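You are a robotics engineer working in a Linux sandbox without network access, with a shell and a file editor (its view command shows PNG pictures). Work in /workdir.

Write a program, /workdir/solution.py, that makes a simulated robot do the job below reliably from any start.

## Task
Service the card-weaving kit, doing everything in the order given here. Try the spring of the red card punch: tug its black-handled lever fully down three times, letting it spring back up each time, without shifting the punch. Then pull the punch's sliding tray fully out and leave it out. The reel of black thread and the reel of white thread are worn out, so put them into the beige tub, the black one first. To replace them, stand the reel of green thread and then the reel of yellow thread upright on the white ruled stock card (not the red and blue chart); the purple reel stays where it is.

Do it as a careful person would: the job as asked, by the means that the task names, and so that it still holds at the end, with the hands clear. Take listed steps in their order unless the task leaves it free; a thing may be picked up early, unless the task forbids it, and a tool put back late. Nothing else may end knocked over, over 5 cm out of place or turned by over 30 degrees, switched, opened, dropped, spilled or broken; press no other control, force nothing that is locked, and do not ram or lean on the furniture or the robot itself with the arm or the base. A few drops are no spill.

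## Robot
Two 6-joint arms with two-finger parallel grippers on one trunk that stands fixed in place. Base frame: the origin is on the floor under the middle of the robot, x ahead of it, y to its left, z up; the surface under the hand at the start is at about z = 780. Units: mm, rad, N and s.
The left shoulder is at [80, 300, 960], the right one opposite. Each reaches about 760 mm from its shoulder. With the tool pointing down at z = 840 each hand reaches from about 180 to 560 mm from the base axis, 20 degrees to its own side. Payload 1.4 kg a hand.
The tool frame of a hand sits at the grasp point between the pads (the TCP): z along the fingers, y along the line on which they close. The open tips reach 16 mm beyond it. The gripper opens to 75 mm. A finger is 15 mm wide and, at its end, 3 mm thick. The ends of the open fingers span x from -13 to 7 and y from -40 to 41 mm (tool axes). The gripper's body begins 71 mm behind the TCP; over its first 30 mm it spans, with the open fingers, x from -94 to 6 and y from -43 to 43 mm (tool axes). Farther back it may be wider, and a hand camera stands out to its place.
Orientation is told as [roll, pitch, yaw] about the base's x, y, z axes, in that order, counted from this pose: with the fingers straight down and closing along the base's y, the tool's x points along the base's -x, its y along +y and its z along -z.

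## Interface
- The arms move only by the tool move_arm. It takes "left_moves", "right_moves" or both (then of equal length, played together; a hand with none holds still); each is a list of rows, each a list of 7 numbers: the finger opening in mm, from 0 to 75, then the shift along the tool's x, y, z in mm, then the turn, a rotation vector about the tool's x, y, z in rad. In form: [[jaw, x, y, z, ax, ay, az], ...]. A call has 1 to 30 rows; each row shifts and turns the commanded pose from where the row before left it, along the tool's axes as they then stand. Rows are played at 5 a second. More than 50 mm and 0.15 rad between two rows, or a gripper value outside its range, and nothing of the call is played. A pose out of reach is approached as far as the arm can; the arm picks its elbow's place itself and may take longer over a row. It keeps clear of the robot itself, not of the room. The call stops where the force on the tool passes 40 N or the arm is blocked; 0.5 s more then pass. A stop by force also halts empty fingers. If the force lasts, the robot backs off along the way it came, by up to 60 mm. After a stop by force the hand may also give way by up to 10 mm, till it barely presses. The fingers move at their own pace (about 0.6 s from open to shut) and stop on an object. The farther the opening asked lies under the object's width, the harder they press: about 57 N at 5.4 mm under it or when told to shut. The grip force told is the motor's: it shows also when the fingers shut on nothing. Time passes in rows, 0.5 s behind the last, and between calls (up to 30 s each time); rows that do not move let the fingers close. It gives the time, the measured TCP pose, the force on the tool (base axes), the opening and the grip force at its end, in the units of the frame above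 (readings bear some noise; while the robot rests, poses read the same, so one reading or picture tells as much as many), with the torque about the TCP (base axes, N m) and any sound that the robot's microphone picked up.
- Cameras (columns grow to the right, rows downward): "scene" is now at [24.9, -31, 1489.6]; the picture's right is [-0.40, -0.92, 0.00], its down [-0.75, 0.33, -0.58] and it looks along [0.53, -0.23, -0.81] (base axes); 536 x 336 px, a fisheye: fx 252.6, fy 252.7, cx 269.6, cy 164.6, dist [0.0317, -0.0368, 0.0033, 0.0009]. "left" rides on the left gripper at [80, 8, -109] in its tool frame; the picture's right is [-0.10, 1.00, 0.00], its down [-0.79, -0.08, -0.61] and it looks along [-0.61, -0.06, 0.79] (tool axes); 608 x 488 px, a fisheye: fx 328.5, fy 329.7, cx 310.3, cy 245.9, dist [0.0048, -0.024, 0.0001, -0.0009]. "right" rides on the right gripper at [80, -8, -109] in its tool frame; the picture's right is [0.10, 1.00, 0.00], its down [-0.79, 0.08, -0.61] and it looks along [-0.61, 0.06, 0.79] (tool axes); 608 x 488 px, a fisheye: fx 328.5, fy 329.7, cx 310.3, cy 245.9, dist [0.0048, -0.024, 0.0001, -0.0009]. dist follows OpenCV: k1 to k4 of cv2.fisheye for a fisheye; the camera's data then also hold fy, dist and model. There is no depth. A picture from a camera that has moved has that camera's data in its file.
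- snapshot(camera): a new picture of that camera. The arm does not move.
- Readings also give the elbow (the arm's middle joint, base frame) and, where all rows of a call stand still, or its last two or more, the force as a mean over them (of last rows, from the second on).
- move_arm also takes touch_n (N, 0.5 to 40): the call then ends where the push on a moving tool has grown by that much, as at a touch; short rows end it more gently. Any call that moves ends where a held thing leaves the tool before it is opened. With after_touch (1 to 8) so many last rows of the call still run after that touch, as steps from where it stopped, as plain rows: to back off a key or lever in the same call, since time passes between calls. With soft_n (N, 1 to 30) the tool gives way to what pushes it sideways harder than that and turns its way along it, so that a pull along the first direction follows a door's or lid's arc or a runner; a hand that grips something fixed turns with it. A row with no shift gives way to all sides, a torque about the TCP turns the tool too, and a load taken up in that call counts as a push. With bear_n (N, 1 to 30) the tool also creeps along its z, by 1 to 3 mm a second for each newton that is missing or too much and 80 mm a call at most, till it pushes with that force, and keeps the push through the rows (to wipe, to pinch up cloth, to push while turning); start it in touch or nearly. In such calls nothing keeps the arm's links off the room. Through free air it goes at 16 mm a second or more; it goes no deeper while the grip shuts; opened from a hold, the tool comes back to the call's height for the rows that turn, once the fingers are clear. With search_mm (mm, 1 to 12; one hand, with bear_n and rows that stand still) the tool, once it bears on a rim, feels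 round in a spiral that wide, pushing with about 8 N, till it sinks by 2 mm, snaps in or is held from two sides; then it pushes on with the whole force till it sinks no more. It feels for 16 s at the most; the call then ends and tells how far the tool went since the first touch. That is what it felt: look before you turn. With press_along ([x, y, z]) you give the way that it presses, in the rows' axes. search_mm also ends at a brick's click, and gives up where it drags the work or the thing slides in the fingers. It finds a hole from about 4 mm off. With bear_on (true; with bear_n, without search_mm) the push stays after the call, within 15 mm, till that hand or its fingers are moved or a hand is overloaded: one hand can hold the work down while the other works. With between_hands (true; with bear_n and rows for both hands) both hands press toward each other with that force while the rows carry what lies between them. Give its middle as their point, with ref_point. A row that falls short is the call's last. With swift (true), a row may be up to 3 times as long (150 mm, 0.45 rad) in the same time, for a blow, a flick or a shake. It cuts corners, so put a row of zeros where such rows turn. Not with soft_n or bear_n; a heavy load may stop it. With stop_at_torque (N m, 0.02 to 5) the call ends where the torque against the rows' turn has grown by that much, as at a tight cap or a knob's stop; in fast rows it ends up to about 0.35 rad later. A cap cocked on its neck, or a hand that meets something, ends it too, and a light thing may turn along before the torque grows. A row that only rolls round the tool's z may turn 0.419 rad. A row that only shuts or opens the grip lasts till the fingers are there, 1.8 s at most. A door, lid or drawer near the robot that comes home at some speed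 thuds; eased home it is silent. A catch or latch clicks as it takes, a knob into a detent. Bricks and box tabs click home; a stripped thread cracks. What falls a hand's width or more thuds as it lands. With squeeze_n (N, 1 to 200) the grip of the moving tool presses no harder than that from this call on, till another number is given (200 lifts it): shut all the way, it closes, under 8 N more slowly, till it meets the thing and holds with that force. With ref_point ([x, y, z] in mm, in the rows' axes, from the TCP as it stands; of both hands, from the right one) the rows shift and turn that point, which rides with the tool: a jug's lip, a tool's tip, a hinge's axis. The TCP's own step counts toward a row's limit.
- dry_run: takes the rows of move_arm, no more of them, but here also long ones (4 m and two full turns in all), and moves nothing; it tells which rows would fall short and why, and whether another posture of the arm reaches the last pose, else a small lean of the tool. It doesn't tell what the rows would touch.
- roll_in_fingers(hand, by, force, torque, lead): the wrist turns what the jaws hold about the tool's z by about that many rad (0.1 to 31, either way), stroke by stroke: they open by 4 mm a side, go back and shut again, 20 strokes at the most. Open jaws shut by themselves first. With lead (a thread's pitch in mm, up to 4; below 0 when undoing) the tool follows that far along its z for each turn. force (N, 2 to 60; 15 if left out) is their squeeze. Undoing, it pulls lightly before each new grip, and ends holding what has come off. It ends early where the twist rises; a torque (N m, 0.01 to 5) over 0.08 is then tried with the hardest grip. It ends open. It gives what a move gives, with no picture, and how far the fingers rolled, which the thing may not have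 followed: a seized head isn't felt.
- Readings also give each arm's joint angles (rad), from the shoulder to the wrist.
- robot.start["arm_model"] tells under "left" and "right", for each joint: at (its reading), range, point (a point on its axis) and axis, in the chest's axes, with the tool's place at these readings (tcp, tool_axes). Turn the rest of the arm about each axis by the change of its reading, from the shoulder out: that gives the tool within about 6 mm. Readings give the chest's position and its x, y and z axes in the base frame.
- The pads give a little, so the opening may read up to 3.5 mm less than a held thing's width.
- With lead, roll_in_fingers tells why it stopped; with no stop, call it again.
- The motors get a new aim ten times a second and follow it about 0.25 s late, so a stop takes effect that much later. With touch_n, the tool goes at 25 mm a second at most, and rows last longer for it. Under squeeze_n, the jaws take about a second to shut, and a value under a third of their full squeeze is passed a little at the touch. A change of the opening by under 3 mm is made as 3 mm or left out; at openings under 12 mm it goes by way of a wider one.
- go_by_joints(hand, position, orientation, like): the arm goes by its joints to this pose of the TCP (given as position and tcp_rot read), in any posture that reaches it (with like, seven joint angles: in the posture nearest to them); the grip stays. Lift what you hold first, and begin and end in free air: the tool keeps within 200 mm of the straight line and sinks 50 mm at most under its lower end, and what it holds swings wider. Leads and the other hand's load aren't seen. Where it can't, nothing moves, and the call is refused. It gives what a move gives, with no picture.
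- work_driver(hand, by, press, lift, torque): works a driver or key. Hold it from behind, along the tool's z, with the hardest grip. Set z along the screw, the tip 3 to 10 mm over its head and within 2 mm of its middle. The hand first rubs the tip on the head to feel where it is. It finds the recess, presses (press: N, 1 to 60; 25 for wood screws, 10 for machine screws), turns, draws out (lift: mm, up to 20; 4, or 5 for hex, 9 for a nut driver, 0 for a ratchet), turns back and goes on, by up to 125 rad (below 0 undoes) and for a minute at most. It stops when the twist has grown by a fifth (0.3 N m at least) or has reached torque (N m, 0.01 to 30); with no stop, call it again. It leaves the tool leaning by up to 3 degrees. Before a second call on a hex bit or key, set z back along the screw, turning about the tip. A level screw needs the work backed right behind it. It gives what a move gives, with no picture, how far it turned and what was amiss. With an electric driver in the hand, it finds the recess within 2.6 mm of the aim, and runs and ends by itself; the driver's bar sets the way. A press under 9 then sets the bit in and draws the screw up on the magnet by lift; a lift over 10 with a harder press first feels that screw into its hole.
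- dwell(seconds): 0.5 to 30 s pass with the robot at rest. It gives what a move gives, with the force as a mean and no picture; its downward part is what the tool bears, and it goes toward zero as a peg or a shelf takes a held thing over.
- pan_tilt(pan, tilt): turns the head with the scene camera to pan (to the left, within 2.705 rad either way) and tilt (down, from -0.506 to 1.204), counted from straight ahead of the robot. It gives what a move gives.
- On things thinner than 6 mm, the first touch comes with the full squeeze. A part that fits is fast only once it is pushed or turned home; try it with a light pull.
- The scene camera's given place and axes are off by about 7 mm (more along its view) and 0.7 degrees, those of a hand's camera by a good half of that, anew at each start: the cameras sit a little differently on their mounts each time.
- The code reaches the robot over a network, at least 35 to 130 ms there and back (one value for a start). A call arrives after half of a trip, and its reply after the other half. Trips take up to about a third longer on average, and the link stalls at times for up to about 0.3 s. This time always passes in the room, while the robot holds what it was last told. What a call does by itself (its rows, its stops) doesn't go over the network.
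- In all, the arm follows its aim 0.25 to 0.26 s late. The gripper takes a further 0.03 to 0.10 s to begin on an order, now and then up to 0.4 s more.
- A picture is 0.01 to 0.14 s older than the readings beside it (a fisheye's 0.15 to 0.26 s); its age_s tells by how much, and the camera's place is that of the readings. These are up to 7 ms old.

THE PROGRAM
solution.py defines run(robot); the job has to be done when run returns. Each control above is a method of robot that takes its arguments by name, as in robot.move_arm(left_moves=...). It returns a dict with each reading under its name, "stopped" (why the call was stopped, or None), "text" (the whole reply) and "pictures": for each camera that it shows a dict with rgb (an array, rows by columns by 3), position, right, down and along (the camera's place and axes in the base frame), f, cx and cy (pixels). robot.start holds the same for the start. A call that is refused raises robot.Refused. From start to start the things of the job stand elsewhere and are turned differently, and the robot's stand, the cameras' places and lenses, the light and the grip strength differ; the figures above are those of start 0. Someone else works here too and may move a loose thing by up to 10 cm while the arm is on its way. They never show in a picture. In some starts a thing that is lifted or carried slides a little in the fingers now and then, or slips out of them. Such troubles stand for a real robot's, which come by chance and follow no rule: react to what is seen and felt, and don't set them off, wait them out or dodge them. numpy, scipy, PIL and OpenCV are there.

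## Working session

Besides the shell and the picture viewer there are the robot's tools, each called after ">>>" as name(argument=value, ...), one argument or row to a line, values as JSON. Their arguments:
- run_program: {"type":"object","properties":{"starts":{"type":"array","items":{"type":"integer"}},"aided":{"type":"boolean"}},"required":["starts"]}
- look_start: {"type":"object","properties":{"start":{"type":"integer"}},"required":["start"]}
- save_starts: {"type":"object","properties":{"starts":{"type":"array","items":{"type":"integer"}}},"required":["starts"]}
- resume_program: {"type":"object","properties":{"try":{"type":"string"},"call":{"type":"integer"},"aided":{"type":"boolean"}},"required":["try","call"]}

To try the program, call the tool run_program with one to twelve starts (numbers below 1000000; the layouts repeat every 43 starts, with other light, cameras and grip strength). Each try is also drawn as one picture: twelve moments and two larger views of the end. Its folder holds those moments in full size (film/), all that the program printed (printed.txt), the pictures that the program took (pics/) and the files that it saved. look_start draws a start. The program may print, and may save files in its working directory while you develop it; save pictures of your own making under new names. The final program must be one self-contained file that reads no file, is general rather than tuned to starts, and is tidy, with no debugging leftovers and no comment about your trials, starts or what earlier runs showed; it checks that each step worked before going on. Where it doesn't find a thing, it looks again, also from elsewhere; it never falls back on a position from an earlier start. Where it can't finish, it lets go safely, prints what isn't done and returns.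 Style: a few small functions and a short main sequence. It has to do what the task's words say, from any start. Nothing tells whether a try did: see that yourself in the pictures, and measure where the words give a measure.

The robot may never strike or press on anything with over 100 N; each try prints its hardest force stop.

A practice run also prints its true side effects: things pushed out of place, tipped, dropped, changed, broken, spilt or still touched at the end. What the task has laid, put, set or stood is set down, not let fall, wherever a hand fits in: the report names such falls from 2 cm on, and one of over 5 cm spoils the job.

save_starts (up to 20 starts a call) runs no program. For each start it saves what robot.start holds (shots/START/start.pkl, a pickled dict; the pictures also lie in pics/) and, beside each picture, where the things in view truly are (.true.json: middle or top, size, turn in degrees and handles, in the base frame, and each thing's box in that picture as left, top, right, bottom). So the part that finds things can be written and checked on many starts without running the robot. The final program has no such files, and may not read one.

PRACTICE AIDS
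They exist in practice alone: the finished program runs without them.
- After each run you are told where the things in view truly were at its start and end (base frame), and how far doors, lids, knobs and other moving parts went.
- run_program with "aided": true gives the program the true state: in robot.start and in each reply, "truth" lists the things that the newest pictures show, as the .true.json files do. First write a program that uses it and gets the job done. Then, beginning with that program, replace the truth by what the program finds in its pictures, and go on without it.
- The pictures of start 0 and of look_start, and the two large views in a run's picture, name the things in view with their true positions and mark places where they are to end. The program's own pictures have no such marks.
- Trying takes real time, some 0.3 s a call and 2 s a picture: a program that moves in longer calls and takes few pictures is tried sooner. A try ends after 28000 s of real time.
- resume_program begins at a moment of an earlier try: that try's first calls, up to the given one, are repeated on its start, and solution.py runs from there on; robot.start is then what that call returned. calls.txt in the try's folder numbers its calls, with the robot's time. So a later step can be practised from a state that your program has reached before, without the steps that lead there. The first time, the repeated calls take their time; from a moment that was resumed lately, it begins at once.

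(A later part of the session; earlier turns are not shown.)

```bash
cd /workdir && ls && wc -l src/* dev/* && cat src/a_geometry.py src/b_shapes.py
```

```text
dev
pics
runs
shots
solution.py
src
start0
tmp
      71 src/a_geometry.py
     102 src/b_shapes.py
     133 src/c_camera.py
     187 src/d_hand.py
     114 src/e_find.py
     297 src/f_bench.py
     257 src/g_job.py
      53 dev/ba.py
      66 dev/ba2.py
       2 dev/build.sh
      20 dev/cam.py
      19 dev/chk.py
      21 dev/chk2.py
   40794 dev/close.pkl
      21 dev/det.py
      58 dev/feas.py
      18 dev/fing.py
      20 dev/fing2.py
      54 dev/fitk.py
      36 dev/fitm.py
      29 dev/fitm2.py
      31 dev/freeba.py
      38 dev/kin.py
      68 dev/lib.py
      41 dev/meas.py
      15 dev/meas2.py
      16 dev/mont.py
      30 dev/p1.py
      33 dev/p2.py
      23 dev/p3.py
      36 dev/plan.py
      42 dev/probe_lib.py
      19 dev/recal.py
       9 dev/show.py
      99 dev/spy.py
      47 dev/stats.py
      84 dev/w0.py
      18 dev/w1.py
      97 dev/w2.py
   43118 total
"""Service the card-weaving kit: try the punch, pull its tray, bin two reels and stand two new ones.

The hands calibrate themselves on the grain of the table, find things by fitting their known
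shapes to the pictures, and choose every pose by its reach and its clearance. Units: mm, rad, N.
"""
import contextlib
import copy
import itertools

import cv2
import numpy as np
from scipy.spatial.transform import Rotation

TABLE = 780.0
X, Y, Z = np.eye(3)
rad = np.radians


class Failed(Exception):
    """A step that could not be done."""


# ---------------------------------------------------------------- geometry

def rigid(turn=(0, 0, 0), shift=(0, 0, 0)):
    """Poses (..., 4, 4) from rotation vectors and shifts."""
    turn, shift = np.broadcast_arrays(np.asarray(turn, float), np.asarray(shift, float))
    pose = np.zeros(turn.shape[:-1] + (4, 4))
    pose[..., :3, :3] = Rotation.from_rotvec(np.array(turn.reshape(-1, 3))).as_matrix().reshape(turn.shape + (3,))
    pose[..., :3, 3], pose[..., 3, 3] = shift, 1
    return pose


def about(axis, angle):
    return rigid(np.multiply.outer(angle, axis))


def carry(pose, points):
    """Points (n, 3) of a pose's frame in its parent frame."""
    return points @ pose[..., :3, :3].swapaxes(-1, -2) + pose[..., None, :3, 3]


def place(pose):
    return pose[..., :3, 3]


def between(a, b):
    """Shift and turn from pose a to pose b, in a's axes."""
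    step = np.linalg.inv(a) @ b
    return place(step), Rotation.from_matrix(step[..., :3, :3]).as_rotvec()


def length(v):
    return np.sqrt(np.einsum("...i,...i", v, v))


def bearing(v):
    return np.arctan2(v[..., 1], v[..., 0])


def wrap(angle):
    return (angle + np.pi) % (2 * np.pi) - np.pi


def grid(*axes):
    return np.stack(np.meshgrid(*axes, indexing="ij"), -1).reshape(-1, len(axes)).astype(float)


def attitude(yaw, tilt, lean=0.0):
    """Tool axes: fingers down, tilted towards the heading yaw, then leant sideways."""
    return about(Z, yaw) @ about(X, lean) @ about(Y, np.pi - np.asarray(tilt))


# ---------------------------------------------------------------- solid shapes

LEVER_PIVOT, LEVER_UP, HANDLE = (120, 0, 83), rad(40.4), 177.0
LEVER_TRAVEL = rad(29.3)  # with the tray in
TAB, TRAY_TRAVEL = np.array([-25.0, 0, 33]), 120.0
REELS = ("black", "white", "green", "yellow", "purple")
REEL_RADIUS, REEL_HALF = 14.0, 21.5


def lever_frame(pulled):
    """The lever in the punch's frame, its handle along -x."""
    return rigid(shift=LEVER_PIVOT) @ about(Y, LEVER_UP - np.asarray(pulled))


def outside(excess):
    return length(np.maximum(excess, 0)) + np.minimum(excess.max(-1), 0)


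def box_gap(p, middle, half):
    return outside(np.abs(p - middle) - half)


def wall_gap(p, foot, rim, height):
    """Distance to the wall of a round vessel."""
    v, wall = np.stack([length(p[..., :2]) - foot, p[..., 2]], -1), np.array([rim - foot, height])
    return length(v - np.clip(v @ wall / (wall @ wall), 0, 1)[..., None] * wall) - 2


def reel_gap(p):
    return outside(np.stack([length(p[..., :2]) - REEL_RADIUS, np.abs(p[..., 2]) - REEL_HALF], -1))


SOLIDS = {
    "punch": lambda p: np.minimum.reduce([box_gap(p, (0, 0, 7.5), (150, 55, 7.5)),
                                          box_gap(p, (75, 0, 30), (75, 54, 30)),
                                          box_gap(p, (116, 0, 77), (18, 16, 18))]),
    "lever": lambda p: box_gap(p, (-96, 0, 0), (96, 18, 9)),
    "tray": lambda p: np.minimum(box_gap(p, (0, 0, 0), (3, 17, 14)), box_gap(p, (70, 0, -12), (60, 43, 3))),
    "tub": lambda p: wall_gap(p, 49, 60.5, 94),
    "dish": lambda p: wall_gap(p, 32, 46.5, 32),
    "gripped": lambda p: 2 * reel_gap(p),  # a reel between the open fingers needs only half the room
    **dict.fromkeys(REELS, reel_gap),
}


def gaps(things, poses, balls):
    """Distances (1 + things, n) from a body of balls (x, y, z, radius) at n poses to the table and each thing."""
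    points = carry(poses, balls[:, :3]).astype(np.float32)
    found = [points[..., 2] - TABLE]
    for name in things.keys() & SOLIDS.keys():
        local = (points - np.float32(place(things[name]))) @ np.float32(things[name][:3, :3])
        near = length(local) < balls[:, 3] + (100 if name in REELS else 240)
        found.append(np.full(near.shape, 99, np.float32))
        found[-1][near] = SOLIDS[name](local[near])
    return (np.array(found) - np.float32(balls[:, 3])).min(-1)


def crowding(clear, room):
    """The cost of clearances (things, n) that are less than the room wanted."""
    return np.where(clear > 0, (8 * np.maximum(1 - clear / room, 0)) ** 2, np.inf).sum(0)


def without(things, name):
    return {key: pose for key, pose in things.items() if key != name}


def hand_parts(jaw):
    """Points on the two fingers and the palm, in the tool's frame."""
    z, across, out = np.vstack([grid(np.arange(16, -72, -4), [0, 1], [0, 1]), grid(np.arange(16, -20, -5), [0.5], [0, 1])]).T
    back = np.interp(-z, [-16, 2, 44, 55, 71], [-5, -21, -50, -62, -94])
    thick = np.interp(-z, [-16, 10, 55], [2.5, 7, 23])
    finger = np.c_[6 + (back - 6) * across, jaw / 2 + thick * out, z]
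    return finger, finger * [1, -1, 1], grid(np.linspace(-94, 6, 6), np.linspace(-45, 45, 5), [-69, -101])


def hand_balls(jaw):
    """The whole hand, with its camera, stalk and wrist, as balls in the tool's frame."""
    points = np.vstack(hand_parts(jaw))
    stalk = [(x, 0, -112, 7) for x in range(-10, 80, 10)] + [(84, 0, -113, 21)]
    wrist = [(-44, 0, z, 34) for z in range(-110, -250, -30)] + [(-95, 0, -185, 38)]
    return np.vstack([np.c_[points, np.zeros(len(points))], stalk, wrist])


def ring(radius, z, count=12):
    angle = np.arange(count) * 2 * np.pi / count
    return np.c_[radius * np.cos(angle), radius * np.sin(angle), np.full(count, z)]


REEL_BALLS = np.c_[np.vstack([ring(REEL_RADIUS, z) for z in (-REEL_HALF, 0, REEL_HALF)]), np.zeros(36)]


def staves(foot, rim, height):
    """The wall of a round vessel, as flat pieces."""
    edges = np.stack([ring(foot, 0, 16), ring(rim, height, 16)], 1)
    return list(np.concatenate([edges, np.roll(edges, 1, 0)], 1))


# The corners of the convex pieces with which things block the view.
PIECES = {"tub": staves(50, 62, 95), "dish": staves(33, 47.5, 33), "punch": [grid([0, 150], [-54, 54], [0, 60])],
          **dict.fromkeys(REELS, [REEL_BALLS[:, :3]])}
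```

```bash
cd /workdir && cat src/c_camera.py src/d_hand.py
```

```text
# ---------------------------------------------------------------- pictures

# Ranges of log brightness, log red/green and log blue/green, each counted from the table's.
COLOURS = {
    "white": [(0.55, 3), (-0.22, -0.06), (0.04, 0.26)],
    "grey": [(-0.35, 3), (-0.22, -0.08), (0.06, 0.26)],
    "pale": [(-0.1, 3), (-0.22, 0.02), (-0.04, 0.26)],
    "beige": [(-0.25, 0.9), (-0.2, -0.06), (-0.08, 0.16)],
    "black": [(-4, -0.7), (-0.25, 0.3), (0.0, 0.35)],
    "red": [(-1, 0.8), (0.3, 0.8), (-0.1, 0.25)],
    "green": [(-1.6, 0.6), (-1.2, -0.45), (-0.8, -0.15)],
    "yellow": [(-1, 1), (-0.15, 0.25), (-2.2, -0.8)],
    "purple": [(-1.3, 0.4), (0.12, 0.5), (0.5, 1.3)],
}


def camera_pose(picture):
    axes = np.transpose([picture["right"], picture["down"], picture["along"]])
    return rigid(Rotation.from_matrix(axes).as_rotvec(), picture["position"])


class View:
    """A picture with its fisheye lens and its camera's pose."""

    def __init__(self, picture):
        self.rgb, self.pose = np.ascontiguousarray(picture["rgb"]), camera_pose(picture)
        self.focal = np.array([picture["f"], picture.get("fy", picture["f"])], np.float32)
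        self.centre = np.array([picture["cx"], picture["cy"]], np.float32)
        self.dist = [float(k) for k in picture.get("dist", (0, 0, 0, 0))]
        self.free, self.depth = np.ones(self.rgb.shape[:2], np.uint8), None

    def pixels(self, points, pose=None):
        """Where points show; far outside the picture if they lie beyond the lens's field."""
        pose = (self.pose if pose is None else pose).astype(np.float32)
        p = (np.asarray(points, np.float32) - place(pose)) @ pose[:3, :3]
        off = np.hypot(p[..., 0], p[..., 1]) + 1e-6
        angle = np.arctan2(off, p[..., 2])
        (k1, k2, k3, k4), a = self.dist, angle * angle
        bent = np.where(angle < 1.0, angle * (1 + a * (k1 + a * (k2 + a * (k3 + a * k4)))), 9)
        return p[..., :2] * (bent / off)[..., None] * self.focal + self.centre

    def read(self, image, points):
        """An image's values at points (m, n, 3), NaN where they are out of sight."""
        return cv2.remap(image, self.pixels(points), None, cv2.INTER_LINEAR, borderValue=(np.nan,) * 4)

    def paint(self, image, points, value, margin):
        """Fill the outline of a convex body in an image."""
        uv = self.pixels(points)
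        uv = uv[length(uv - self.centre) < 2 * self.focal[0]]
        if len(uv) > 2:
            hull = cv2.convexHull(np.round(uv).astype(np.int32))
            cv2.fillConvexPoly(image, hull, value)
            cv2.polylines(image, [hull], True, value, 2 * margin + 1)

    def behind(self, things):
        """A copy of the view that knows how far one can see past the given things."""
        view = copy.copy(self)
        view.depth = np.full(self.free.shape, 1e4, np.float32)
        pieces = [carry(pose, piece) for name, pose in things.items() for piece in PIECES.get(name, ())]
        depths = [length(piece.mean(0) - place(self.pose)) for piece in pieces]
        for index in np.argsort(depths)[::-1]:
            self.paint(view.depth, pieces[index], depths[index] + 5, 1)
        return view

    def find_tones(self, reach):
        """Take the colours relative to the table's; reach is the distance up to which the view is trusted."""
        logs = np.log(self.rgb.astype(np.float32) + 6)
        tones = np.dstack([logs.mean(2), logs[..., 0] - logs[..., 1], logs[..., 2] - logs[..., 1]])
        tones[self.free == 0] = np.nan
        middle, steps = place(self.pose) + reach / 2 * self.pose[:3, 2], np.linspace(-reach, reach, 80)
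        table = self.read(tones, grid(middle[0] + steps, middle[1] + steps, [TABLE])[None])[0]
        self.tones, self.range, self.matches = tones - np.nanmedian(table, 0), reach, {}

    def match(self, colour):
        """How well each pixel fits a colour, from 0 to 1."""
        if colour not in self.matches:
            low, high = np.float32(COLOURS[colour]).T
            beyond = np.maximum(low - self.tones, self.tones - high) / np.float32([0.25, 0.05, 0.07])
            self.matches[colour] = np.clip(1 - beyond.max(2), 0, 1)
        return self.matches[colour]

    def find_grain(self):
        """Features of the table's grain, found in a plan view: places, descriptors and camera rays."""
        middle = place(self.pose) + 150 * self.pose[:3, 2]
        steps = np.arange(-320.0, 320)
        plane = grid(middle[0] + steps, middle[1] + steps, [TABLE]).reshape(640, 640, 3)
        grey = np.log(self.rgb.mean(2, dtype=np.float32) + 8)
        seen = self.read(self.free.astype(np.float32), plane) == 1
        seen &= length(plane - place(self.pose)) < 2.8 * (self.pose[2, 3] - TABLE)
        plan = np.nan_to_num(self.read(grey, plane), nan=float(grey.mean()))
        plan = np.clip(128 + 400 * (plan - cv2.GaussianBlur(plan, (0, 0), 12)), 0, 255).astype(np.uint8)
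        sift = cv2.SIFT_create(1500, contrastThreshold=0.03, edgeThreshold=20, enable_precise_upscale=True)
        keys = sift.detect(plan, cv2.erode(seen.astype(np.uint8), np.ones((9, 9))))
        keys = [cv2.KeyPoint(*k.pt, k.size, 0, 0, k.octave) for k in {k.pt: k for k in keys}.values()]
        keys, self.marks = sift.compute(plan, keys)
        self.spots = np.array([plane[0, 0] + (k.pt[1], k.pt[0], 0) for k in keys]).reshape(-1, 3)
        self.rays = (self.spots - place(self.pose)) @ self.pose[:3, :3]


def shared_grain(a, b):
    """Camera rays of up to 40 spots of the table that two views share."""
    if min(len(a.spots), len(b.spots)) < 20:
        return None
    near = (length(a.spots[:, None, :2] - b.spots[None, :, :2]) < 60).astype(np.uint8)
    found = cv2.BFMatcher().knnMatch(a.marks, b.marks, 2, mask=near)
    pairs = np.array([(m[0].queryIdx, m[0].trainIdx) for m in found
                      if len(m) == 2 and m[0].distance < 0.8 * m[1].distance])
    if len(pairs) < 25:
        return None
    _, fits = cv2.findHomography(a.spots[pairs[:, 0], :2], b.spots[pairs[:, 1], :2], cv2.RANSAC, 1.5)
    if fits is None or fits.sum() < 25:
        return None
    pairs = pairs[fits[:, 0] > 0]
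    pairs = pairs[::len(pairs) // 40 + 1]
    return a.rays[pairs[:, 0]], b.rays[pairs[:, 1]]


def on_table(pose, rays):
    rays = rays @ pose[:3, :3].T
    return place(pose) + rays * (TABLE - pose[2, 3]) / rays[:, 2:]


def find_fingertip(views, expected):
    """The pixel of an open fingertip: the top of what stays dark in all the views."""
    corner = np.round(expected).astype(int) - 25
    crops = [v.rgb[corner[1]:corner[1] + 60, corner[0]:corner[0] + 50].mean(2) for v in views]
    grey = cv2.resize(np.percentile(crops, 70, axis=0), None, fx=4, fy=4, interpolation=cv2.INTER_CUBIC)
    dark = grey < (np.percentile(grey, 4) + np.median(grey[:60])) / 2
    _, labels, stats, _ = cv2.connectedComponentsWithStats(dark.astype(np.uint8))
    rows, columns = np.nonzero(labels == 1 + stats[1:, cv2.CC_STAT_AREA].argmax())
    return corner + (np.array([columns[rows < rows.min() + 8].mean(), rows.min()]) + 0.5) / 4 - 0.5


# ---------------------------------------------------------------- arms

JOINTS = [0, 1, 3, 4, 5, 6]
OPEN, TOUCH = 75.0, 6.5
FINGERTIPS = np.array([[4.3, -39.6, 16.0], [4.3, 39.6, 16.0]])
# Likely size of the errors of: joint readings, arm base (turn, shift), tool length, camera mount (turn, shift).
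ERROR_SIZES = np.r_[rad([0.8, 0.4, 0.6, 3.5, 3.5, 3.5]), rad([0.3, 0.4, 0.1]), [10, 10, 8], [2, 2, 4],
                    rad([0.3] * 3), [4] * 3]
SAG, BACKLASH = np.r_[0, rad(0.55), np.zeros(19)], rad(0.14)
STIFFNESS = np.array([1e5, 1e5, 1e5, 1.3e4, 1.3e4, 1.3e4])  # of the joints, N mm per rad
FRICTION = np.array([3.5, 11, 6, 5.5, 5.5, 5]) / 1000  # by how much they trail their aim
LONGEST_LEAD = 0.158  # an aim much farther ahead of a joint counts as a blocked arm


class Hand:
    """One arm: its kinematics, corrected by the errors found from its camera, and its moves."""

    def __init__(self, robot, side):
        start, model = robot.start, robot.start["arm_model"][side]
        chest = rigid(Rotation.from_matrix(np.transpose(start["chest axes"])).as_rotvec(), start["chest position"])
        self.robot, self.side, self.reading, self.slack = robot, side, start, np.zeros(6)
        self.at, self.limits = np.array(model["at"])[JOINTS], np.array(model["range"])[JOINTS]
        self.limits += [0.06, -0.06]
        self.limits[2, 0] = 0.45  # short of the stretched elbow
        self.points = carry(chest, np.array(model["point"])[JOINTS])
        self.axes = np.array(model["axis"])[JOINTS] @ chest[:3, :3].T
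        self.tool_at = chest @ rigid(Rotation.from_matrix(np.transpose(model["tool_axes"])).as_rotvec(), model["tcp"])
        self.mount = np.linalg.inv(self.nominal(self.q)) @ camera_pose(start["pictures"][side])
        self.errors, self.aim = SAG, self.q
        self.jaw, self.held, self.load, self.tips = OPEN, None, None, None

    def told(self, name):
        return np.array(self.reading[f"{self.side}_{name}"])

    @property
    def q(self):
        return self.told("joint angles")[JOINTS] + self.slack

    def links(self, q):
        steps = rigid(self.axes * (q - self.at)[..., None], self.points) @ rigid(shift=-self.points)
        return list(itertools.accumulate(np.moveaxis(steps, -3, 0), np.matmul))

    def nominal(self, q):
        """The tool's pose as the robot reckons it."""
        return self.links(q)[-1] @ self.tool_at

    def base(self):
        return rigid(self.errors[6:9], self.points[0] + self.errors[9:12]) @ rigid(shift=-self.points[0])

    def tool(self, q=None):
        """The tool's true pose."""
        q = self.q if q is None else q
        return self.base() @ self.nominal(q + self.errors[:6]) @ rigid(shift=self.errors[12:15])

    def lens(self):
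        """The camera's true pose in the tool's frame."""
        return self.mount @ rigid(self.errors[15:18], self.errors[18:21])

    def heading(self, point):
        return bearing(point - self.points[0])

    def solve(self, poses):
        """Joint readings that give true tool poses (n, 4, 4), and which of them are in reach."""
        goals = np.linalg.inv(self.base()) @ poses @ rigid(shift=-self.errors[12:15])
        q = np.tile(self.at, (len(goals), 1))
        q[:, 0] = self.axes[0, 2] * self.heading(place(goals))
        q[:, 5] = 0
        for _ in range(16):
            links = np.stack(self.links(q + self.errors[:6]), 1)
            now = links[:, -1] @ self.tool_at
            shift, turn = between(now, goals)
            axes = np.einsum("njab,jb->nja", links[..., :3, :3], self.axes)
            arms = place(now)[:, None] - np.einsum("njab,jb->nja", links[..., :3, :3], self.points) - place(links)
            effect = np.concatenate([np.cross(axes, arms) @ now[:, :3, :3], 200 * axes @ now[:, :3, :3]], 2)
            miss = np.c_[shift, 200 * turn]
            step = np.linalg.solve(effect @ effect.swapaxes(1, 2) + 25 * np.eye(6), effect @ miss[..., None])[..., 0]
            q = np.clip(q + step / np.maximum(1, np.abs(step).max(1, keepdims=True) / 0.4), *self.limits.T)
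        return q, length(miss) < 0.5

    def room(self, things, poses):
        """Clearance of the hand, with what it holds, at tool poses."""
        room = gaps(things, poses, hand_balls(self.jaw)).min(0)
        return room if self.load is None else np.minimum(room, gaps(things, poses @ self.load, REEL_BALLS).min(0))

    def play(self, path, **options):
        """Command a row for each set of joint angles."""
        poses = self.nominal(np.vstack([self.aim, path]))
        rows = np.c_[(np.full(len(path), self.jaw), *between(poses[:-1], poses[1:]))].tolist()
        for first in range(0, len(rows), 30):
            before = self.q
            self.reading = self.robot.move_arm(**{f"{self.side}_moves": rows[first:first + 30]}, **options)
            self.slack[0] = np.clip(self.slack[0] + before[0] - self.q[0], -BACKLASH, BACKLASH)
            if self.reading["stopped"]:
                self.aim = self.q - self.slack
                raise Failed(f"the {self.side} arm stopped: {self.reading['stopped']}")
        self.aim = np.array(path[-1])

    def glide(self, way, pace=40.0):
        """Ease through joint waypoints at up to pace mm a row."""
        way = np.vstack([self.aim, way])
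        fine = np.vstack([np.linspace(a, b, 10, endpoint=False) for a, b in zip(way, way[1:])] + [way[-1]])
        poses = self.nominal(fine)
        shift, turn = between(poses[:-1], poses[1:])
        done = np.r_[0, np.cumsum(np.maximum(length(shift), 320 * length(turn)) + 1e-6)]
        count = int(done[-1] / pace) + 3
        stops = np.cumsum(np.minimum(np.minimum(np.arange(count), np.arange(count)[::-1]) + 1, 3))
        self.play(np.transpose([np.interp(stops / stops[-1] * done[-1], done, j) for j in fine.T]))

    def steer(self, pose, within=np.inf):
        """Make a short move to a tool pose, then take up what friction leaves till the hand is within so many mm."""
        q = self.solve(pose[None])[0][0]
        for _ in range(7):
            self.glide([self.aim + q - self.q], pace=12)
            shift, turn = between(self.tool(), self.tool(q))
            if length(shift) < within and length(turn) < within / 60 or self.borne() > TOUCH:
                break

    def follow(self, path, within):
        """Come down a path, most exactly at its end. Returns whether it got there without bearing on something."""
        for left, pose in zip(range(len(path), 0, -1), path):
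            self.steer(pose, within * min(left, 3))
            if self.borne() > TOUCH:
                return False
        return True

    def haul(self, pose, direction, force):
        """Draw what is gripped along a direction to a pose, with a force vector. Returns how many N it lacked."""
        q = self.solve(pose[None])[0][0]
        levers = place(self.tool(q + 1e-4 * np.eye(6)) - self.tool(q)) / 1e-4
        lead = q - self.q + levers @ force / STIFFNESS + FRICTION * np.tanh((q - self.q) / 0.01)
        self.glide([self.q + np.clip(lead, -LONGEST_LEAD, LONGEST_LEAD)], pace=12)
        return place(pose - self.tool()) @ direction / ((levers @ direction) ** 2 / STIFFNESS).sum()

    def borne(self):
        return self.told("wrist_force")[2]

    def grip(self, jaw, force=30):
        """Set the fingers; returns their opening."""
        self.jaw = float(jaw)
        self.play([self.aim] * 5, squeeze_n=force)
        return self.width()

    def width(self):
        return float(self.told("gripper_width"))

    def check_load(self):
        if self.held and self.width() < 18:
            raise Failed(f"the {self.held} reel has left the fingers")

    def view(self):
        """A picture from the hand at rest."""
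        self.reading = self.robot.dwell(seconds=0.5)
        view = View(self.robot.snapshot(camera=self.side)["pictures"][self.side])
        view.hand, view.q, view.pose = self, self.q, self.tool() @ self.lens()
        for part in hand_parts(self.width()):
            view.paint(view.free, carry(self.tool(), part), 0, 4)
        view.free[int(view.pixels(carry(self.tool(), np.array([[6.0, 0, -72]])))[0, 1]):] = 0
        return view


def calibrate(hand, views, ties):
    """Fit the arm's errors so that its views agree on the table's grain and show the fingertips where they are."""
    own = [v for v in views if v.hand is hand]
    ties = [tie for tie in ties if hand in (tie[0].hand, tie[1].hand)]

    def misfits(scaled):
        hand.errors = SAG + scaled * ERROR_SIZES
        for view, pose in zip(own, hand.tool(np.array([v.q for v in own])) @ hand.lens()):
            view.pose = pose
        parts = [np.zeros((0, 2))]
        for a, b, rays_a, rays_b in ties:
            here, there = on_table(a.pose, rays_a), on_table(b.pose, rays_b)
            spread = 0.008 * (length(here - place(a.pose)) + length(there - place(b.pose)))
            parts.append((here - there)[:, :2] / spread[:, None])
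        tips = [] if hand.tips is None else 2 * (own[0].pixels(FINGERTIPS, hand.lens()) - hand.tips).ravel()
        return np.vstack(parts), np.r_[scaled, tips]

    scaled = (hand.errors - SAG) / ERROR_SIZES
    for outlier in (8, 4, 2, 1, 1, 1):
        apart, rest = misfits(scaled)
        weight = 1 / (1 + (length(apart)[:, None] / outlier) ** 2)
        slopes = [np.r_[(weight * (a - apart)).ravel(), r - rest] / 0.01
                  for a, r in map(misfits, scaled + 0.01 * np.eye(len(scaled)))]
        scaled = scaled - np.linalg.lstsq(np.transpose(slopes), np.r_[(weight * apart).ravel(), rest], rcond=None)[0]
    misfits(scaled)
```

```bash
cd /workdir && cat src/e_find.py src/f_bench.py
```

```text
# ---------------------------------------------------------------- finding things

def outline(half_x, half_y, z, count=5):
    """Points along a rectangle's edges and their outward directions."""
    along = np.linspace(-0.9, 0.9, count)
    points = np.vstack([grid([-1, 1], along, [1]), grid(along, [-1, 1], [1])])
    return points * (half_x, half_y, z), np.trunc(points) * (1, 1, 0)


def rings(*sizes, count=12):
    """Points on circles (radius, z) and their outward directions."""
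    return np.vstack([ring(*size, count) for size in sizes]), np.tile(ring(1, 0, count), (len(sizes), 1))


def reel_pattern(colour, flange="white"):
    ends = np.repeat([Z, -Z], 8, 0)
    face, out = rings((9, REEL_HALF), (9, -REEL_HALF), count=8)
    return [(flange, face, ends), ("brighter", face - 8.2 * out, ends, face - 1.5 * out),
            (colour, *rings((12.3, -12), (12.3, 0), (12.3, 12))),
            ("brighter", face + 6.5 * out, ends, face + 3.5 * out)]


def vessel_pattern(colour, rim, height, *walls):
    lip, out = rings((rim, height), count=24)
    wall, facing = rings(*walls)
    return [(colour, wall - 3 * facing, 0.5 * Z - facing), ("not " + colour, lip + 6 * out, -out),
            ("unlike", lip + 2 * out, Z, lip - 1.5 * out), (colour, wall, facing + 0.3 * Z)]


def card_pattern():
    edge, out = outline(63.5, 38, 0)
    return [("white", grid([-45, 0, 45], [-22, 22], [0]), Z), ("not white", edge + 10 * out, Z),
            ("white", edge - 8 * out, Z), ("brighter", edge + 2 * out, Z, edge - 2 * out)]


def punch_pattern():
    bed, out = outline(75, 55, 15)
    bed, top = bed - 75 * X, outline(71, 52, 60)[0] + 75 * X
    free = out[:, 0] < 1
    return [("red", np.vstack([grid([-125, -50], [-35, 35], [15]), grid([25, 80], [-35, 35], [60])]), Z),
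            ("not red", np.vstack([bed + 18 * out, top + 18 * out])[np.r_[free, out[:, 0] > -1]], Z),
            ("red", np.vstack([(bed - 3 * out)[free], top - 3 * out]), Z),
            ("not red", (bed + 2 * out)[free], -out[free] + 0.4 * Z),
            ("not red", (bed + 2 * out - 15 * Z)[free], out[free] + 0.4 * Z),
            ("black", TAB + grid([-3], [-12, 0, 12], [-8, 0, 8]), Z - X)]


# Terms: (what is expected, at which points, facing which way[, points to compare them with]).
PATTERNS = {
    "punch": punch_pattern(),
    "lever": [("black", grid(np.linspace(-184, -128, 6), [-14, -7, 0, 7, 14], [0]), Z - X),
              ("not black", grid([-184, -172, -160], [-24, -21, 21, 24], [0]), Z - X)],
    "tray": [("black", grid([-3], [-13, 0, 13], [-9, 0, 10]), Z - X), ("red", grid([-3], [-26, 26], [-9, 0]), Z - X)],
    "tub": vessel_pattern("beige", 62, 95, (60, 85), (57, 62)),
    "dish": vessel_pattern("grey", 47.5, 33, (46, 28), (43, 20)),
    "card": card_pattern(),
    **{name: reel_pattern("grey" if name == "white" else name) for name in REELS},
    **{"binned " + name: reel_pattern("pale" if name == "white" else name, "pale") for name in REELS},
}


def agreement(views, poses, kind, points, facing, others=None):
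    """How well the views bear out one term of a pattern at each pose, from 0 to 1."""
    total, seen = np.full(len(poses), 0.02), np.full(len(poses), 0.08)
    facing, size = np.broadcast_to(facing, points.shape), length(points).max()
    for view in views:
        offset = place(view.pose) - place(poses)
        near = np.flatnonzero((length(offset) < 2 * view.range) & (size - offset @ view.pose[:3, 2] > 0.6 * length(offset)))
        for part in np.array_split(near, len(near) // 8000 + 1) if len(near) else ():
            eye, here = np.einsum("na,nab->nb", offset[part], poses[part, :3, :3]), carry(poses[part], points)
            if others is None:
                value = view.read(view.match(kind.split()[-1]), here)
                value = 1 - value if kind.startswith("not") else value
            else:
                step = view.read(view.tones, carry(poses[part], others)) - view.read(view.tones, here)
                value = np.tanh(2 * np.maximum(step[..., 0], 0) if kind == "brighter" else length(step * (2, 5, 5)))
            distance = length(eye[:, None] - points)
            weight = (eye @ facing.T - (points * facing).sum(1) > 0.25 * distance) & np.isfinite(value)
            if view.depth is not None:
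                weight &= distance < view.read(view.depth, here)
            weight = weight / (0.5 + np.square(np.square(distance / view.range)))
            total[part] += (weight * np.nan_to_num(value)).mean(1)
            seen[part] += weight.mean(1)
    return total / seen


def rate(name, views, poses):
    """The poses that best fit a thing's pattern, best first, and their scores; poor ones drop out term by term."""
    terms = np.zeros((len(poses), 0))
    for term in PATTERNS[name]:
        terms = np.c_[terms, agreement(views, poses, *term)]
        scores = np.exp(np.log(terms + 0.1).mean(1)) - 0.1
        best = np.argsort(-scores)[:max(300, len(poses) // 6)]
        poses, terms, scores = poses[best], terms[best], scores[best]
    return poses, np.minimum(scores, terms.min(1) + 0.3)


def best(name, views, poses):
    poses, scores = rate(name, views, poses)
    return poses[0], scores[0]


def fit(name, views, poses, turn, shift):
    """The best pose near the given ones, and its score; turn and shift are the first steps about the base's axes."""
    dice = np.random.default_rng(0)
    for size in 0.7 ** np.arange(7):
        poses = rate(name, views, poses)[0][:int(40 * size) + 6]
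        seeds, steps = poses[np.arange(200) % len(poses)], size * dice.normal(size=(2, 200, 3))
        poses = np.vstack([poses, rigid(steps[0] * turn, place(seeds) + steps[1] * shift) @ rigid(shift=-place(seeds)) @ seeds])
    pose, score = best(name, views, poses)
    mistaken = name in REELS and any(best(other, views, pose[None])[1] > score + 0.01 for other in REELS)
    return pose, 0.0 if mistaken else score


# ---------------------------------------------------------------- the bench: what is where, and how to get there

FOUND, SURE = 0.55, 0.65  # scores of a fit
LEVEL = X + Y
LYING = about(Z, np.arange(12) * np.pi / 12) @ about(Y, np.pi / 2)
# For the search of each thing: the grid's step and the turns that look different.
SEARCHES = {"punch": (16, np.arange(40) * np.pi / 20), "tub": (10, [0]), "dish": (6, [0]),
            "card": (12, np.arange(12) * np.pi / 12), **dict.fromkeys(REELS, (4, [0]))}
# Views that calibrate a hand: heading in the sweep, tilt, yaw, lean (degrees), reach and height over the table.
SURVEY = [(-32, 8, 10, 0, 330, 200), (-24, 32, 30, -12, 520, 190), (-12, 12, -35, 14, 390, 170),
          (0, 0, 50, 0, 280, 170), (2, 34, -10, 0, 540, 180), (14, 14, 30, -16, 400, 200),
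          (24, 30, -35, 12, 490, 200), (32, 6, -15, 0, 330, 190)]
YAWS = rad(np.arange(0, 360, 10))


def upright(reel):
    return abs(reel[2, 2]) > 0.97


def way_in(goals, rise, slant, pitch=0.0, steps=4):
    """Paths (n, steps, 4, 4) that come down by rise to goal poses, from slant back and tilted further by pitch."""
    share, back = np.linspace(1, 0, steps)[:, None], np.cross(Z, goals[:, :3, 1])
    shift = share[..., None] * rise * (Z + np.reshape(slant, (-1, 1)) * back)
    return (rigid(shift=shift) @ goals @ about(Y, -share * pitch)).swapaxes(0, 1)


class Bench:
    """Both hands, their views so far, and the poses of the things."""

    def __init__(self, robot):
        self.robot, self.things, self.views, self.ties = robot, {}, [], []
        self.hands = [Hand(robot, side) for side in ("right", "left")]
        self.working, self.pulled, self.binned = None, 0.0, []

    def within(self, name, points):
        """Whether points lie over the inside of the tub or the dish."""
        if name not in self.things:
            return np.zeros(np.shape(points)[:-1], bool)
        return length((points - place(self.things[name]))[..., :2]) < {"tub": 55, "dish": 42}[name]

    def floor(self, points):
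        return TABLE + 4 * (self.within("tub", points) | self.within("dish", points))

    def note(self, name, pose):
        for reel in self.binned if name == "tub" else ():
            self.things[reel] = pose @ np.linalg.inv(self.things[name]) @ self.things[reel]
        self.things[name] = pose
        if name == "punch":
            self.things.update(lever=pose @ lever_frame(0), tray=pose @ rigid(shift=TAB - self.pulled * X))

    def search(self, name, views, middle=None, lying=False):
        """Look for a thing in views, around a point or anywhere in reach."""
        step, turns = SEARCHES[name]
        if middle is None:
            spots = grid(np.arange(-200, 950, step), np.arange(-1100, 1100, step), [TABLE])
            reach = np.min([length((spots - hand.points[0])[:, :2]) for hand in self.hands], 0)
            spots = spots[(reach > 200) & (reach < 780)]
        else:
            spots = grid(*(np.arange(m - 130, m + 130, step) for m in middle[:2]), [TABLE])
        if name in REELS:
            spots[:, 2] = self.floor(spots) + (REEL_RADIUS if lying else REEL_HALF)
        turns = LYING if lying else about(Z, np.array(turns))
        poses = (rigid(shift=spots)[:, None] @ turns).reshape(-1, 4, 4)
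        return fit(name, views, poses, 0.08 * Z * (len(turns) > 1), step / 2 * LEVEL)

    def obstacles(self, name, view):
        """A view with what the other things, and a reel in the hand, hide of a thing."""
        things = without(self.things, "punch" if name in ("lever", "tray") else name)
        if view.hand.held:
            things[view.hand.held] = view.hand.tool(view.q) @ view.hand.load
        return view.behind(things)

    def update(self, name, view, doubt=0.0):
        """Find a known thing again, at its place or else around it. Returns whether it was found.

        doubt: by how much a new place must fit better than the old one to be believed.
        """
        old, views = self.things[name], [self.obstacles(name, view)]
        turns = name in ("punch", "card") or name in REELS and not upright(old)
        if name in SEARCHES:
            pose, score = fit(name, views, old[None], 0.03 * Z * turns, 4 * LEVEL)
        else:
            pose, score = best(name, views, old @ rigid(shift=np.outer(np.arange(-10, 10, 0.5), Y)))
        if score < SURE and name in SEARCHES:
            elsewhere = self.search(name, views, place(old))
            pose, score = elsewhere if elsewhere[1] > max(SURE, score + 0.1) else (pose, score)
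        if score >= max(FOUND, best(name, views, old[None])[1]) + doubt:
            self.note(name, pose)
        return score >= FOUND

    def look_in_tub(self, name, view):
        """See where a reel that is in the tub has come to rest."""
        spots = carry(self.things["tub"], grid(*[np.arange(-39, 40, 3)] * 2, [4]))
        spots = rigid(shift=spots[length((spots - place(self.things["tub"]))[:, :2]) < 39])
        views, found = [self.obstacles(name, view)], []
        for turns, height in ((np.eye(4)[None], REEL_HALF), (LYING, REEL_RADIUS)):
            poses = (spots[:, None] @ rigid(shift=height * Z) @ turns).reshape(-1, 4, 4)
            found.append(fit("binned " + name, views, poses, 0.08 * Z, 1.5 * LEVEL))
        pose, score = max(found, key=lambda each: each[1])
        if score >= FOUND:
            self.note(name, pose)
        return score >= FOUND

    def sight(self, name, eyes, point):
        """Clearance of the lines of sight from camera places to a point of a thing."""
        line = rigid(shift=point + np.linspace(0.1, 0.9, 15)[:, None, None] * (eyes - point)).reshape(-1, 4, 4)
        return gaps(without(self.things, name), line, np.zeros((1, 4)))[1:].min(0, initial=99).reshape(15, -1).min(0)

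    def look(self, hand):
        """Take a view and tie it to the earlier ones by the table's grain."""
        view = hand.view()
        view.find_grain()
        for other in sorted(self.views, key=lambda v: length(place(v.pose) - place(view.pose)))[:6]:
            shared = shared_grain(view, other)
            if shared:
                self.ties.append((view, other, *shared))
        self.views.append(view)
        if hand.tips is not None:
            calibrate(hand, self.views, self.ties)
        view.find_tones(300)
        return view

    def refresh(self, hand, wanted):
        """Look, and bring the things in plain view up to date. Returns whether the wanted one is among them."""
        view = self.look(hand)
        hand.check_load()
        found = self.update(wanted, view)
        for name in [name for name in SEARCHES if name in self.things and name != wanted]:
            point = place(self.things[name]) + 20 * Z
            if name in self.binned:
                if wanted == "tub":
                    self.look_in_tub(name, view)
            elif (np.isfinite(view.read(view.tones, point[None, None])).all() and length(point - place(view.pose)) < 400
                    and self.sight(name, place(view.pose)[None], point)[0] > 8):
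                self.update(name, view, doubt=0.1)
        return found

    def choose(self, hands, paths, costs, jaw, things, room=12.0, loads=None):
        """Cost, hand and index of the cheapest path of tool poses (n, steps, 4, 4), given reach and clearance.

        loads: the pose in the tool's frame of the reel that is carried along each path.
        """
        least, balls, goals = (np.inf, None, None), hand_balls(jaw), paths[:, -1]
        for hand in hands:
            swing = np.abs(wrap(bearing(goals[:, :3, 1]) - np.pi / 2 - hand.heading(place(goals))))
            own = np.where(swing < 2.3, costs + 2 * swing + length(place(goals) - hand.points[0]) / 200, np.inf)
            for batch in np.array_split(np.argsort(own), len(own) // 400 + 1):
                worst = np.zeros(len(batch))
                for step in range(paths.shape[1])[::-1]:
                    batch, worst = (each[own[batch] + worst < least[0]] for each in (batch, worst))
                    if not len(batch):
                        break
                    q, reached = hand.solve(paths[batch, step])
                    batch, worst, q = batch[reached], worst[reached], q[reached]
                    cost = 20 * np.maximum(0.2 - np.minimum(q - hand.limits[:, 0], hand.limits[:, 1] - q).min(1), 0)
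                    cost += crowding(gaps(things, paths[batch, step], balls), room)
                    if loads is not None:
                        clear = gaps(without(things, "gripped"), paths[batch, step] @ loads[batch], REEL_BALLS)
                        cost += crowding(clear[1:] + 2, 9)
                    worst = np.maximum(worst, cost)
                if (own[batch] + worst < least[0]).any():
                    least = (own[batch] + worst).min(), hand, batch[(own[batch] + worst).argmin()]
        if least[1] is None:
            raise Failed("no clear way within reach")
        return least

    def travel(self, hand, pose, pace=40.0):
        """Go to a tool pose by the joints, in an arch as high as the things on the way ask."""
        if self.working not in (None, hand):
            self.park(self.working)
        self.working = hand
        along = np.linspace(0, 1, 25)[:, None]
        line = hand.aim + along * (hand.solve(pose[None])[0][0] - hand.aim)
        arches = grid([0], -np.arange(0, 0.7, 0.06), [0, 0.25], [0], [0], [0])
        ways = np.clip(line + arches[:, None] * np.sin(np.pi * along) ** 0.5, *hand.limits.T)
        poses, points = hand.tool(ways.reshape(-1, 6)), place(hand.tool(line))
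        lack = np.zeros(len(ways))
        for things, wanted in ((self.things, 28), ({}, 100 if hand.load is None else 25)):
            room = hand.room(things, poses).reshape(len(ways), -1)
            wanted = np.minimum(wanted, np.minimum(room[0, 0] + 0.3 * length(points - points[0]),
                                                   room[0, -1] + 0.3 * length(points - points[-1])))
            lack += np.maximum(wanted - 2 - room, 0).max(1) * (1 if things else 0.1)
        hand.glide(ways[lack.argmin(), 1:], pace)

    def around(self, hand, heading, reach, height):
        """A pose in the arm's own polar terms."""
        return rigid(heading * Z, [*hand.points[0, :2], TABLE + height]) @ rigid(shift=reach * X)

    def park(self, hand):
        self.working = None
        self.travel(hand, self.around(hand, rad(25) * np.sign(hand.points[0, 1]), 250, 210) @ attitude(0, rad(5)))
        self.working = None

    def survey(self, hand):
        """Sweep the table with a hand's camera, and calibrate the hand on those views."""
        middle, views = np.clip(hand.heading(place(self.things["punch"])) / 2, -0.4, 0.4), []
        for heading, tilt, yaw, lean, reach, height in SURVEY:
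            pose = self.around(hand, middle + rad(heading), reach, height) @ attitude(rad(yaw), rad(tilt), rad(lean))
            while hand.room(self.things, pose[None])[0] < 55:
                pose = rigid(shift=10 * Z - 10 * about(Z, middle + rad(heading))[:3, 0]) @ pose
            self.travel(hand, pose)
            views.append(self.look(hand))
        hand.tips = np.array([find_fingertip(views, uv) for uv in views[0].pixels(FINGERTIPS, hand.lens())])
        calibrate(hand, self.views, self.ties)

    def view_point(self, hands, name, point, side):
        """Bring a hand's camera to where it sees a point, from the side asked if it can. Returns the hand."""
        yaw, tilt, distance = grid(YAWS, rad(np.arange(0, 56, 5)), [155, 210]).T
        poses = rigid(shift=point) @ attitude(yaw, tilt) @ rigid(shift=np.outer(distance, (0.1, 0, -1)))
        hidden = np.maximum(15 - self.sight(name, place(poses @ hands[0].lens()), point), 0)
        nearest = min(hands, key=lambda hand: length(point - hand.points[0]))
        costs = 8 * np.abs(tilt - 0.2) + 8 * np.abs(wrap(yaw - nearest.heading(point) - side)) + distance / 50 + 2 * hidden
        _, hand, index = self.choose(hands, poses[:, None], costs, OPEN, self.things, room=50)
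        self.travel(hand, poses[index])
        return hand

    def inspect(self, name, hands=None):
        """Look at a thing afresh; if it is not about its old place, from other sides and then all over."""
        hands, first = hands or self.hands, len(self.views)
        for side in (0, 0.8, -0.8):
            hand = self.view_point(hands, name, place(self.things[name]) + 15 * Z, side)
            if self.refresh(hand, name) or side and self.locate(name, self.views[first:], place(self.things[name])):
                return
        self.hunt(name, hands, first)

    def locate(self, name, views, middle=None):
        """Search for a thing in several views; a reel may lie or lean. Returns whether it was found."""
        found = [self.search(name, views, middle)]
        if name in REELS and found[0][1] < SURE:
            pose, _ = self.search(name, views, middle, lying=True)
            found.append(fit(name, views, pose[None], 0.2, 3))
        pose, score = max(found, key=lambda each: each[1])
        if score >= FOUND:
            self.note(name, pose)
        return score >= FOUND

    def hunt(self, name, hands, first):
        """Sweep all that the hands reach for a thing."""
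        for hand in hands:
            for heading in rad(np.array([45, 20, -5, -30, -55, -80])) * -np.sign(hand.points[0, 1]):
                for reach in (420, 600):
                    self.view_point([hand], name, place(self.around(hand, heading, reach, 40)), 0)
                    self.look(hand)
                if self.locate(name, self.views[max(first, len(self.views) - 4):]):
                    return
        raise Failed(f"the {name} {'reel ' * (name in REELS)}is nowhere to be seen")

    def explore(self):
        """Find the punch from the head, then calibrate both hands and find everything with them."""
        for hand in self.hands:
            hand.glide(hand.solve((rigid(shift=[-30, 0, 70]) @ hand.tool())[None])[0])
            self.park(hand)
        views = []
        for pans in ((0, -0.7), (0.7, -1.4, 1.4)):
            for pan in pans:
                self.robot.pan_tilt(pan=pan, tilt=0.9)
                self.robot.dwell(seconds=0.5)
                views.append(View(self.robot.snapshot(camera="scene")["pictures"]["scene"]))
                views[-1].find_tones(900)
            if self.locate("punch", views):
                break
        else:
            raise Failed("the punch is nowhere to be seen")
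        for hand in self.hands:
            self.survey(hand)
        self.hands = [hand for hand in self.hands if sum(tie[0].hand is hand for tie in self.ties) >= 6]
        self.note("punch", self.search("punch", self.views, place(self.things["punch"]))[0])
        for name in list(SEARCHES)[1:]:
            if not self.locate(name, self.views) and name != "purple":
                self.hunt(name, self.hands, len(self.views))

    def approach(self, name, plan):
        """Hover at the start of a planned path till a look shows nothing moved. Returns the hand and the path."""
        for _ in range(5):
            hand, path, jaw = plan()
            before = dict(self.things)
            self.travel(hand, path[0], 25 if hand.held else 40)
            if not hand.held:
                hand.grip(jaw)
            hand.steer(path[0], 5)
            if not self.refresh(hand, name):
                self.inspect(name if name in SEARCHES else "punch", [hand] if hand.held else None)
            elif all(length(place(self.things[key] - before[key])) < 8 for key in before):
                return hand, self.things[name] @ np.linalg.inv(before[name]) @ path
        raise Failed(f"could not get over the {name}")

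    def withdraw(self, hand):
        """Back a hand out of wherever it is, by the clearest way up."""
        rise = 120 if self.within("tub", place(hand.tool())) else 50
        slant, pitch = grid([0, 0.15, 0.3, 0.6, 1.5], [0, 0.2]).T
        ways = way_in(np.tile(hand.tool(), (len(slant), 1, 1)), rise, slant, pitch, 6)[:, -2::-1]
        poses = ways.reshape(-1, 4, 4)
        room = np.where(hand.solve(poses)[1], np.minimum(hand.room(self.things, poses), 15), -20)
        for pose in ways[room.reshape(len(ways), -1).sum(1).argmax()]:
            hand.steer(pose)
```

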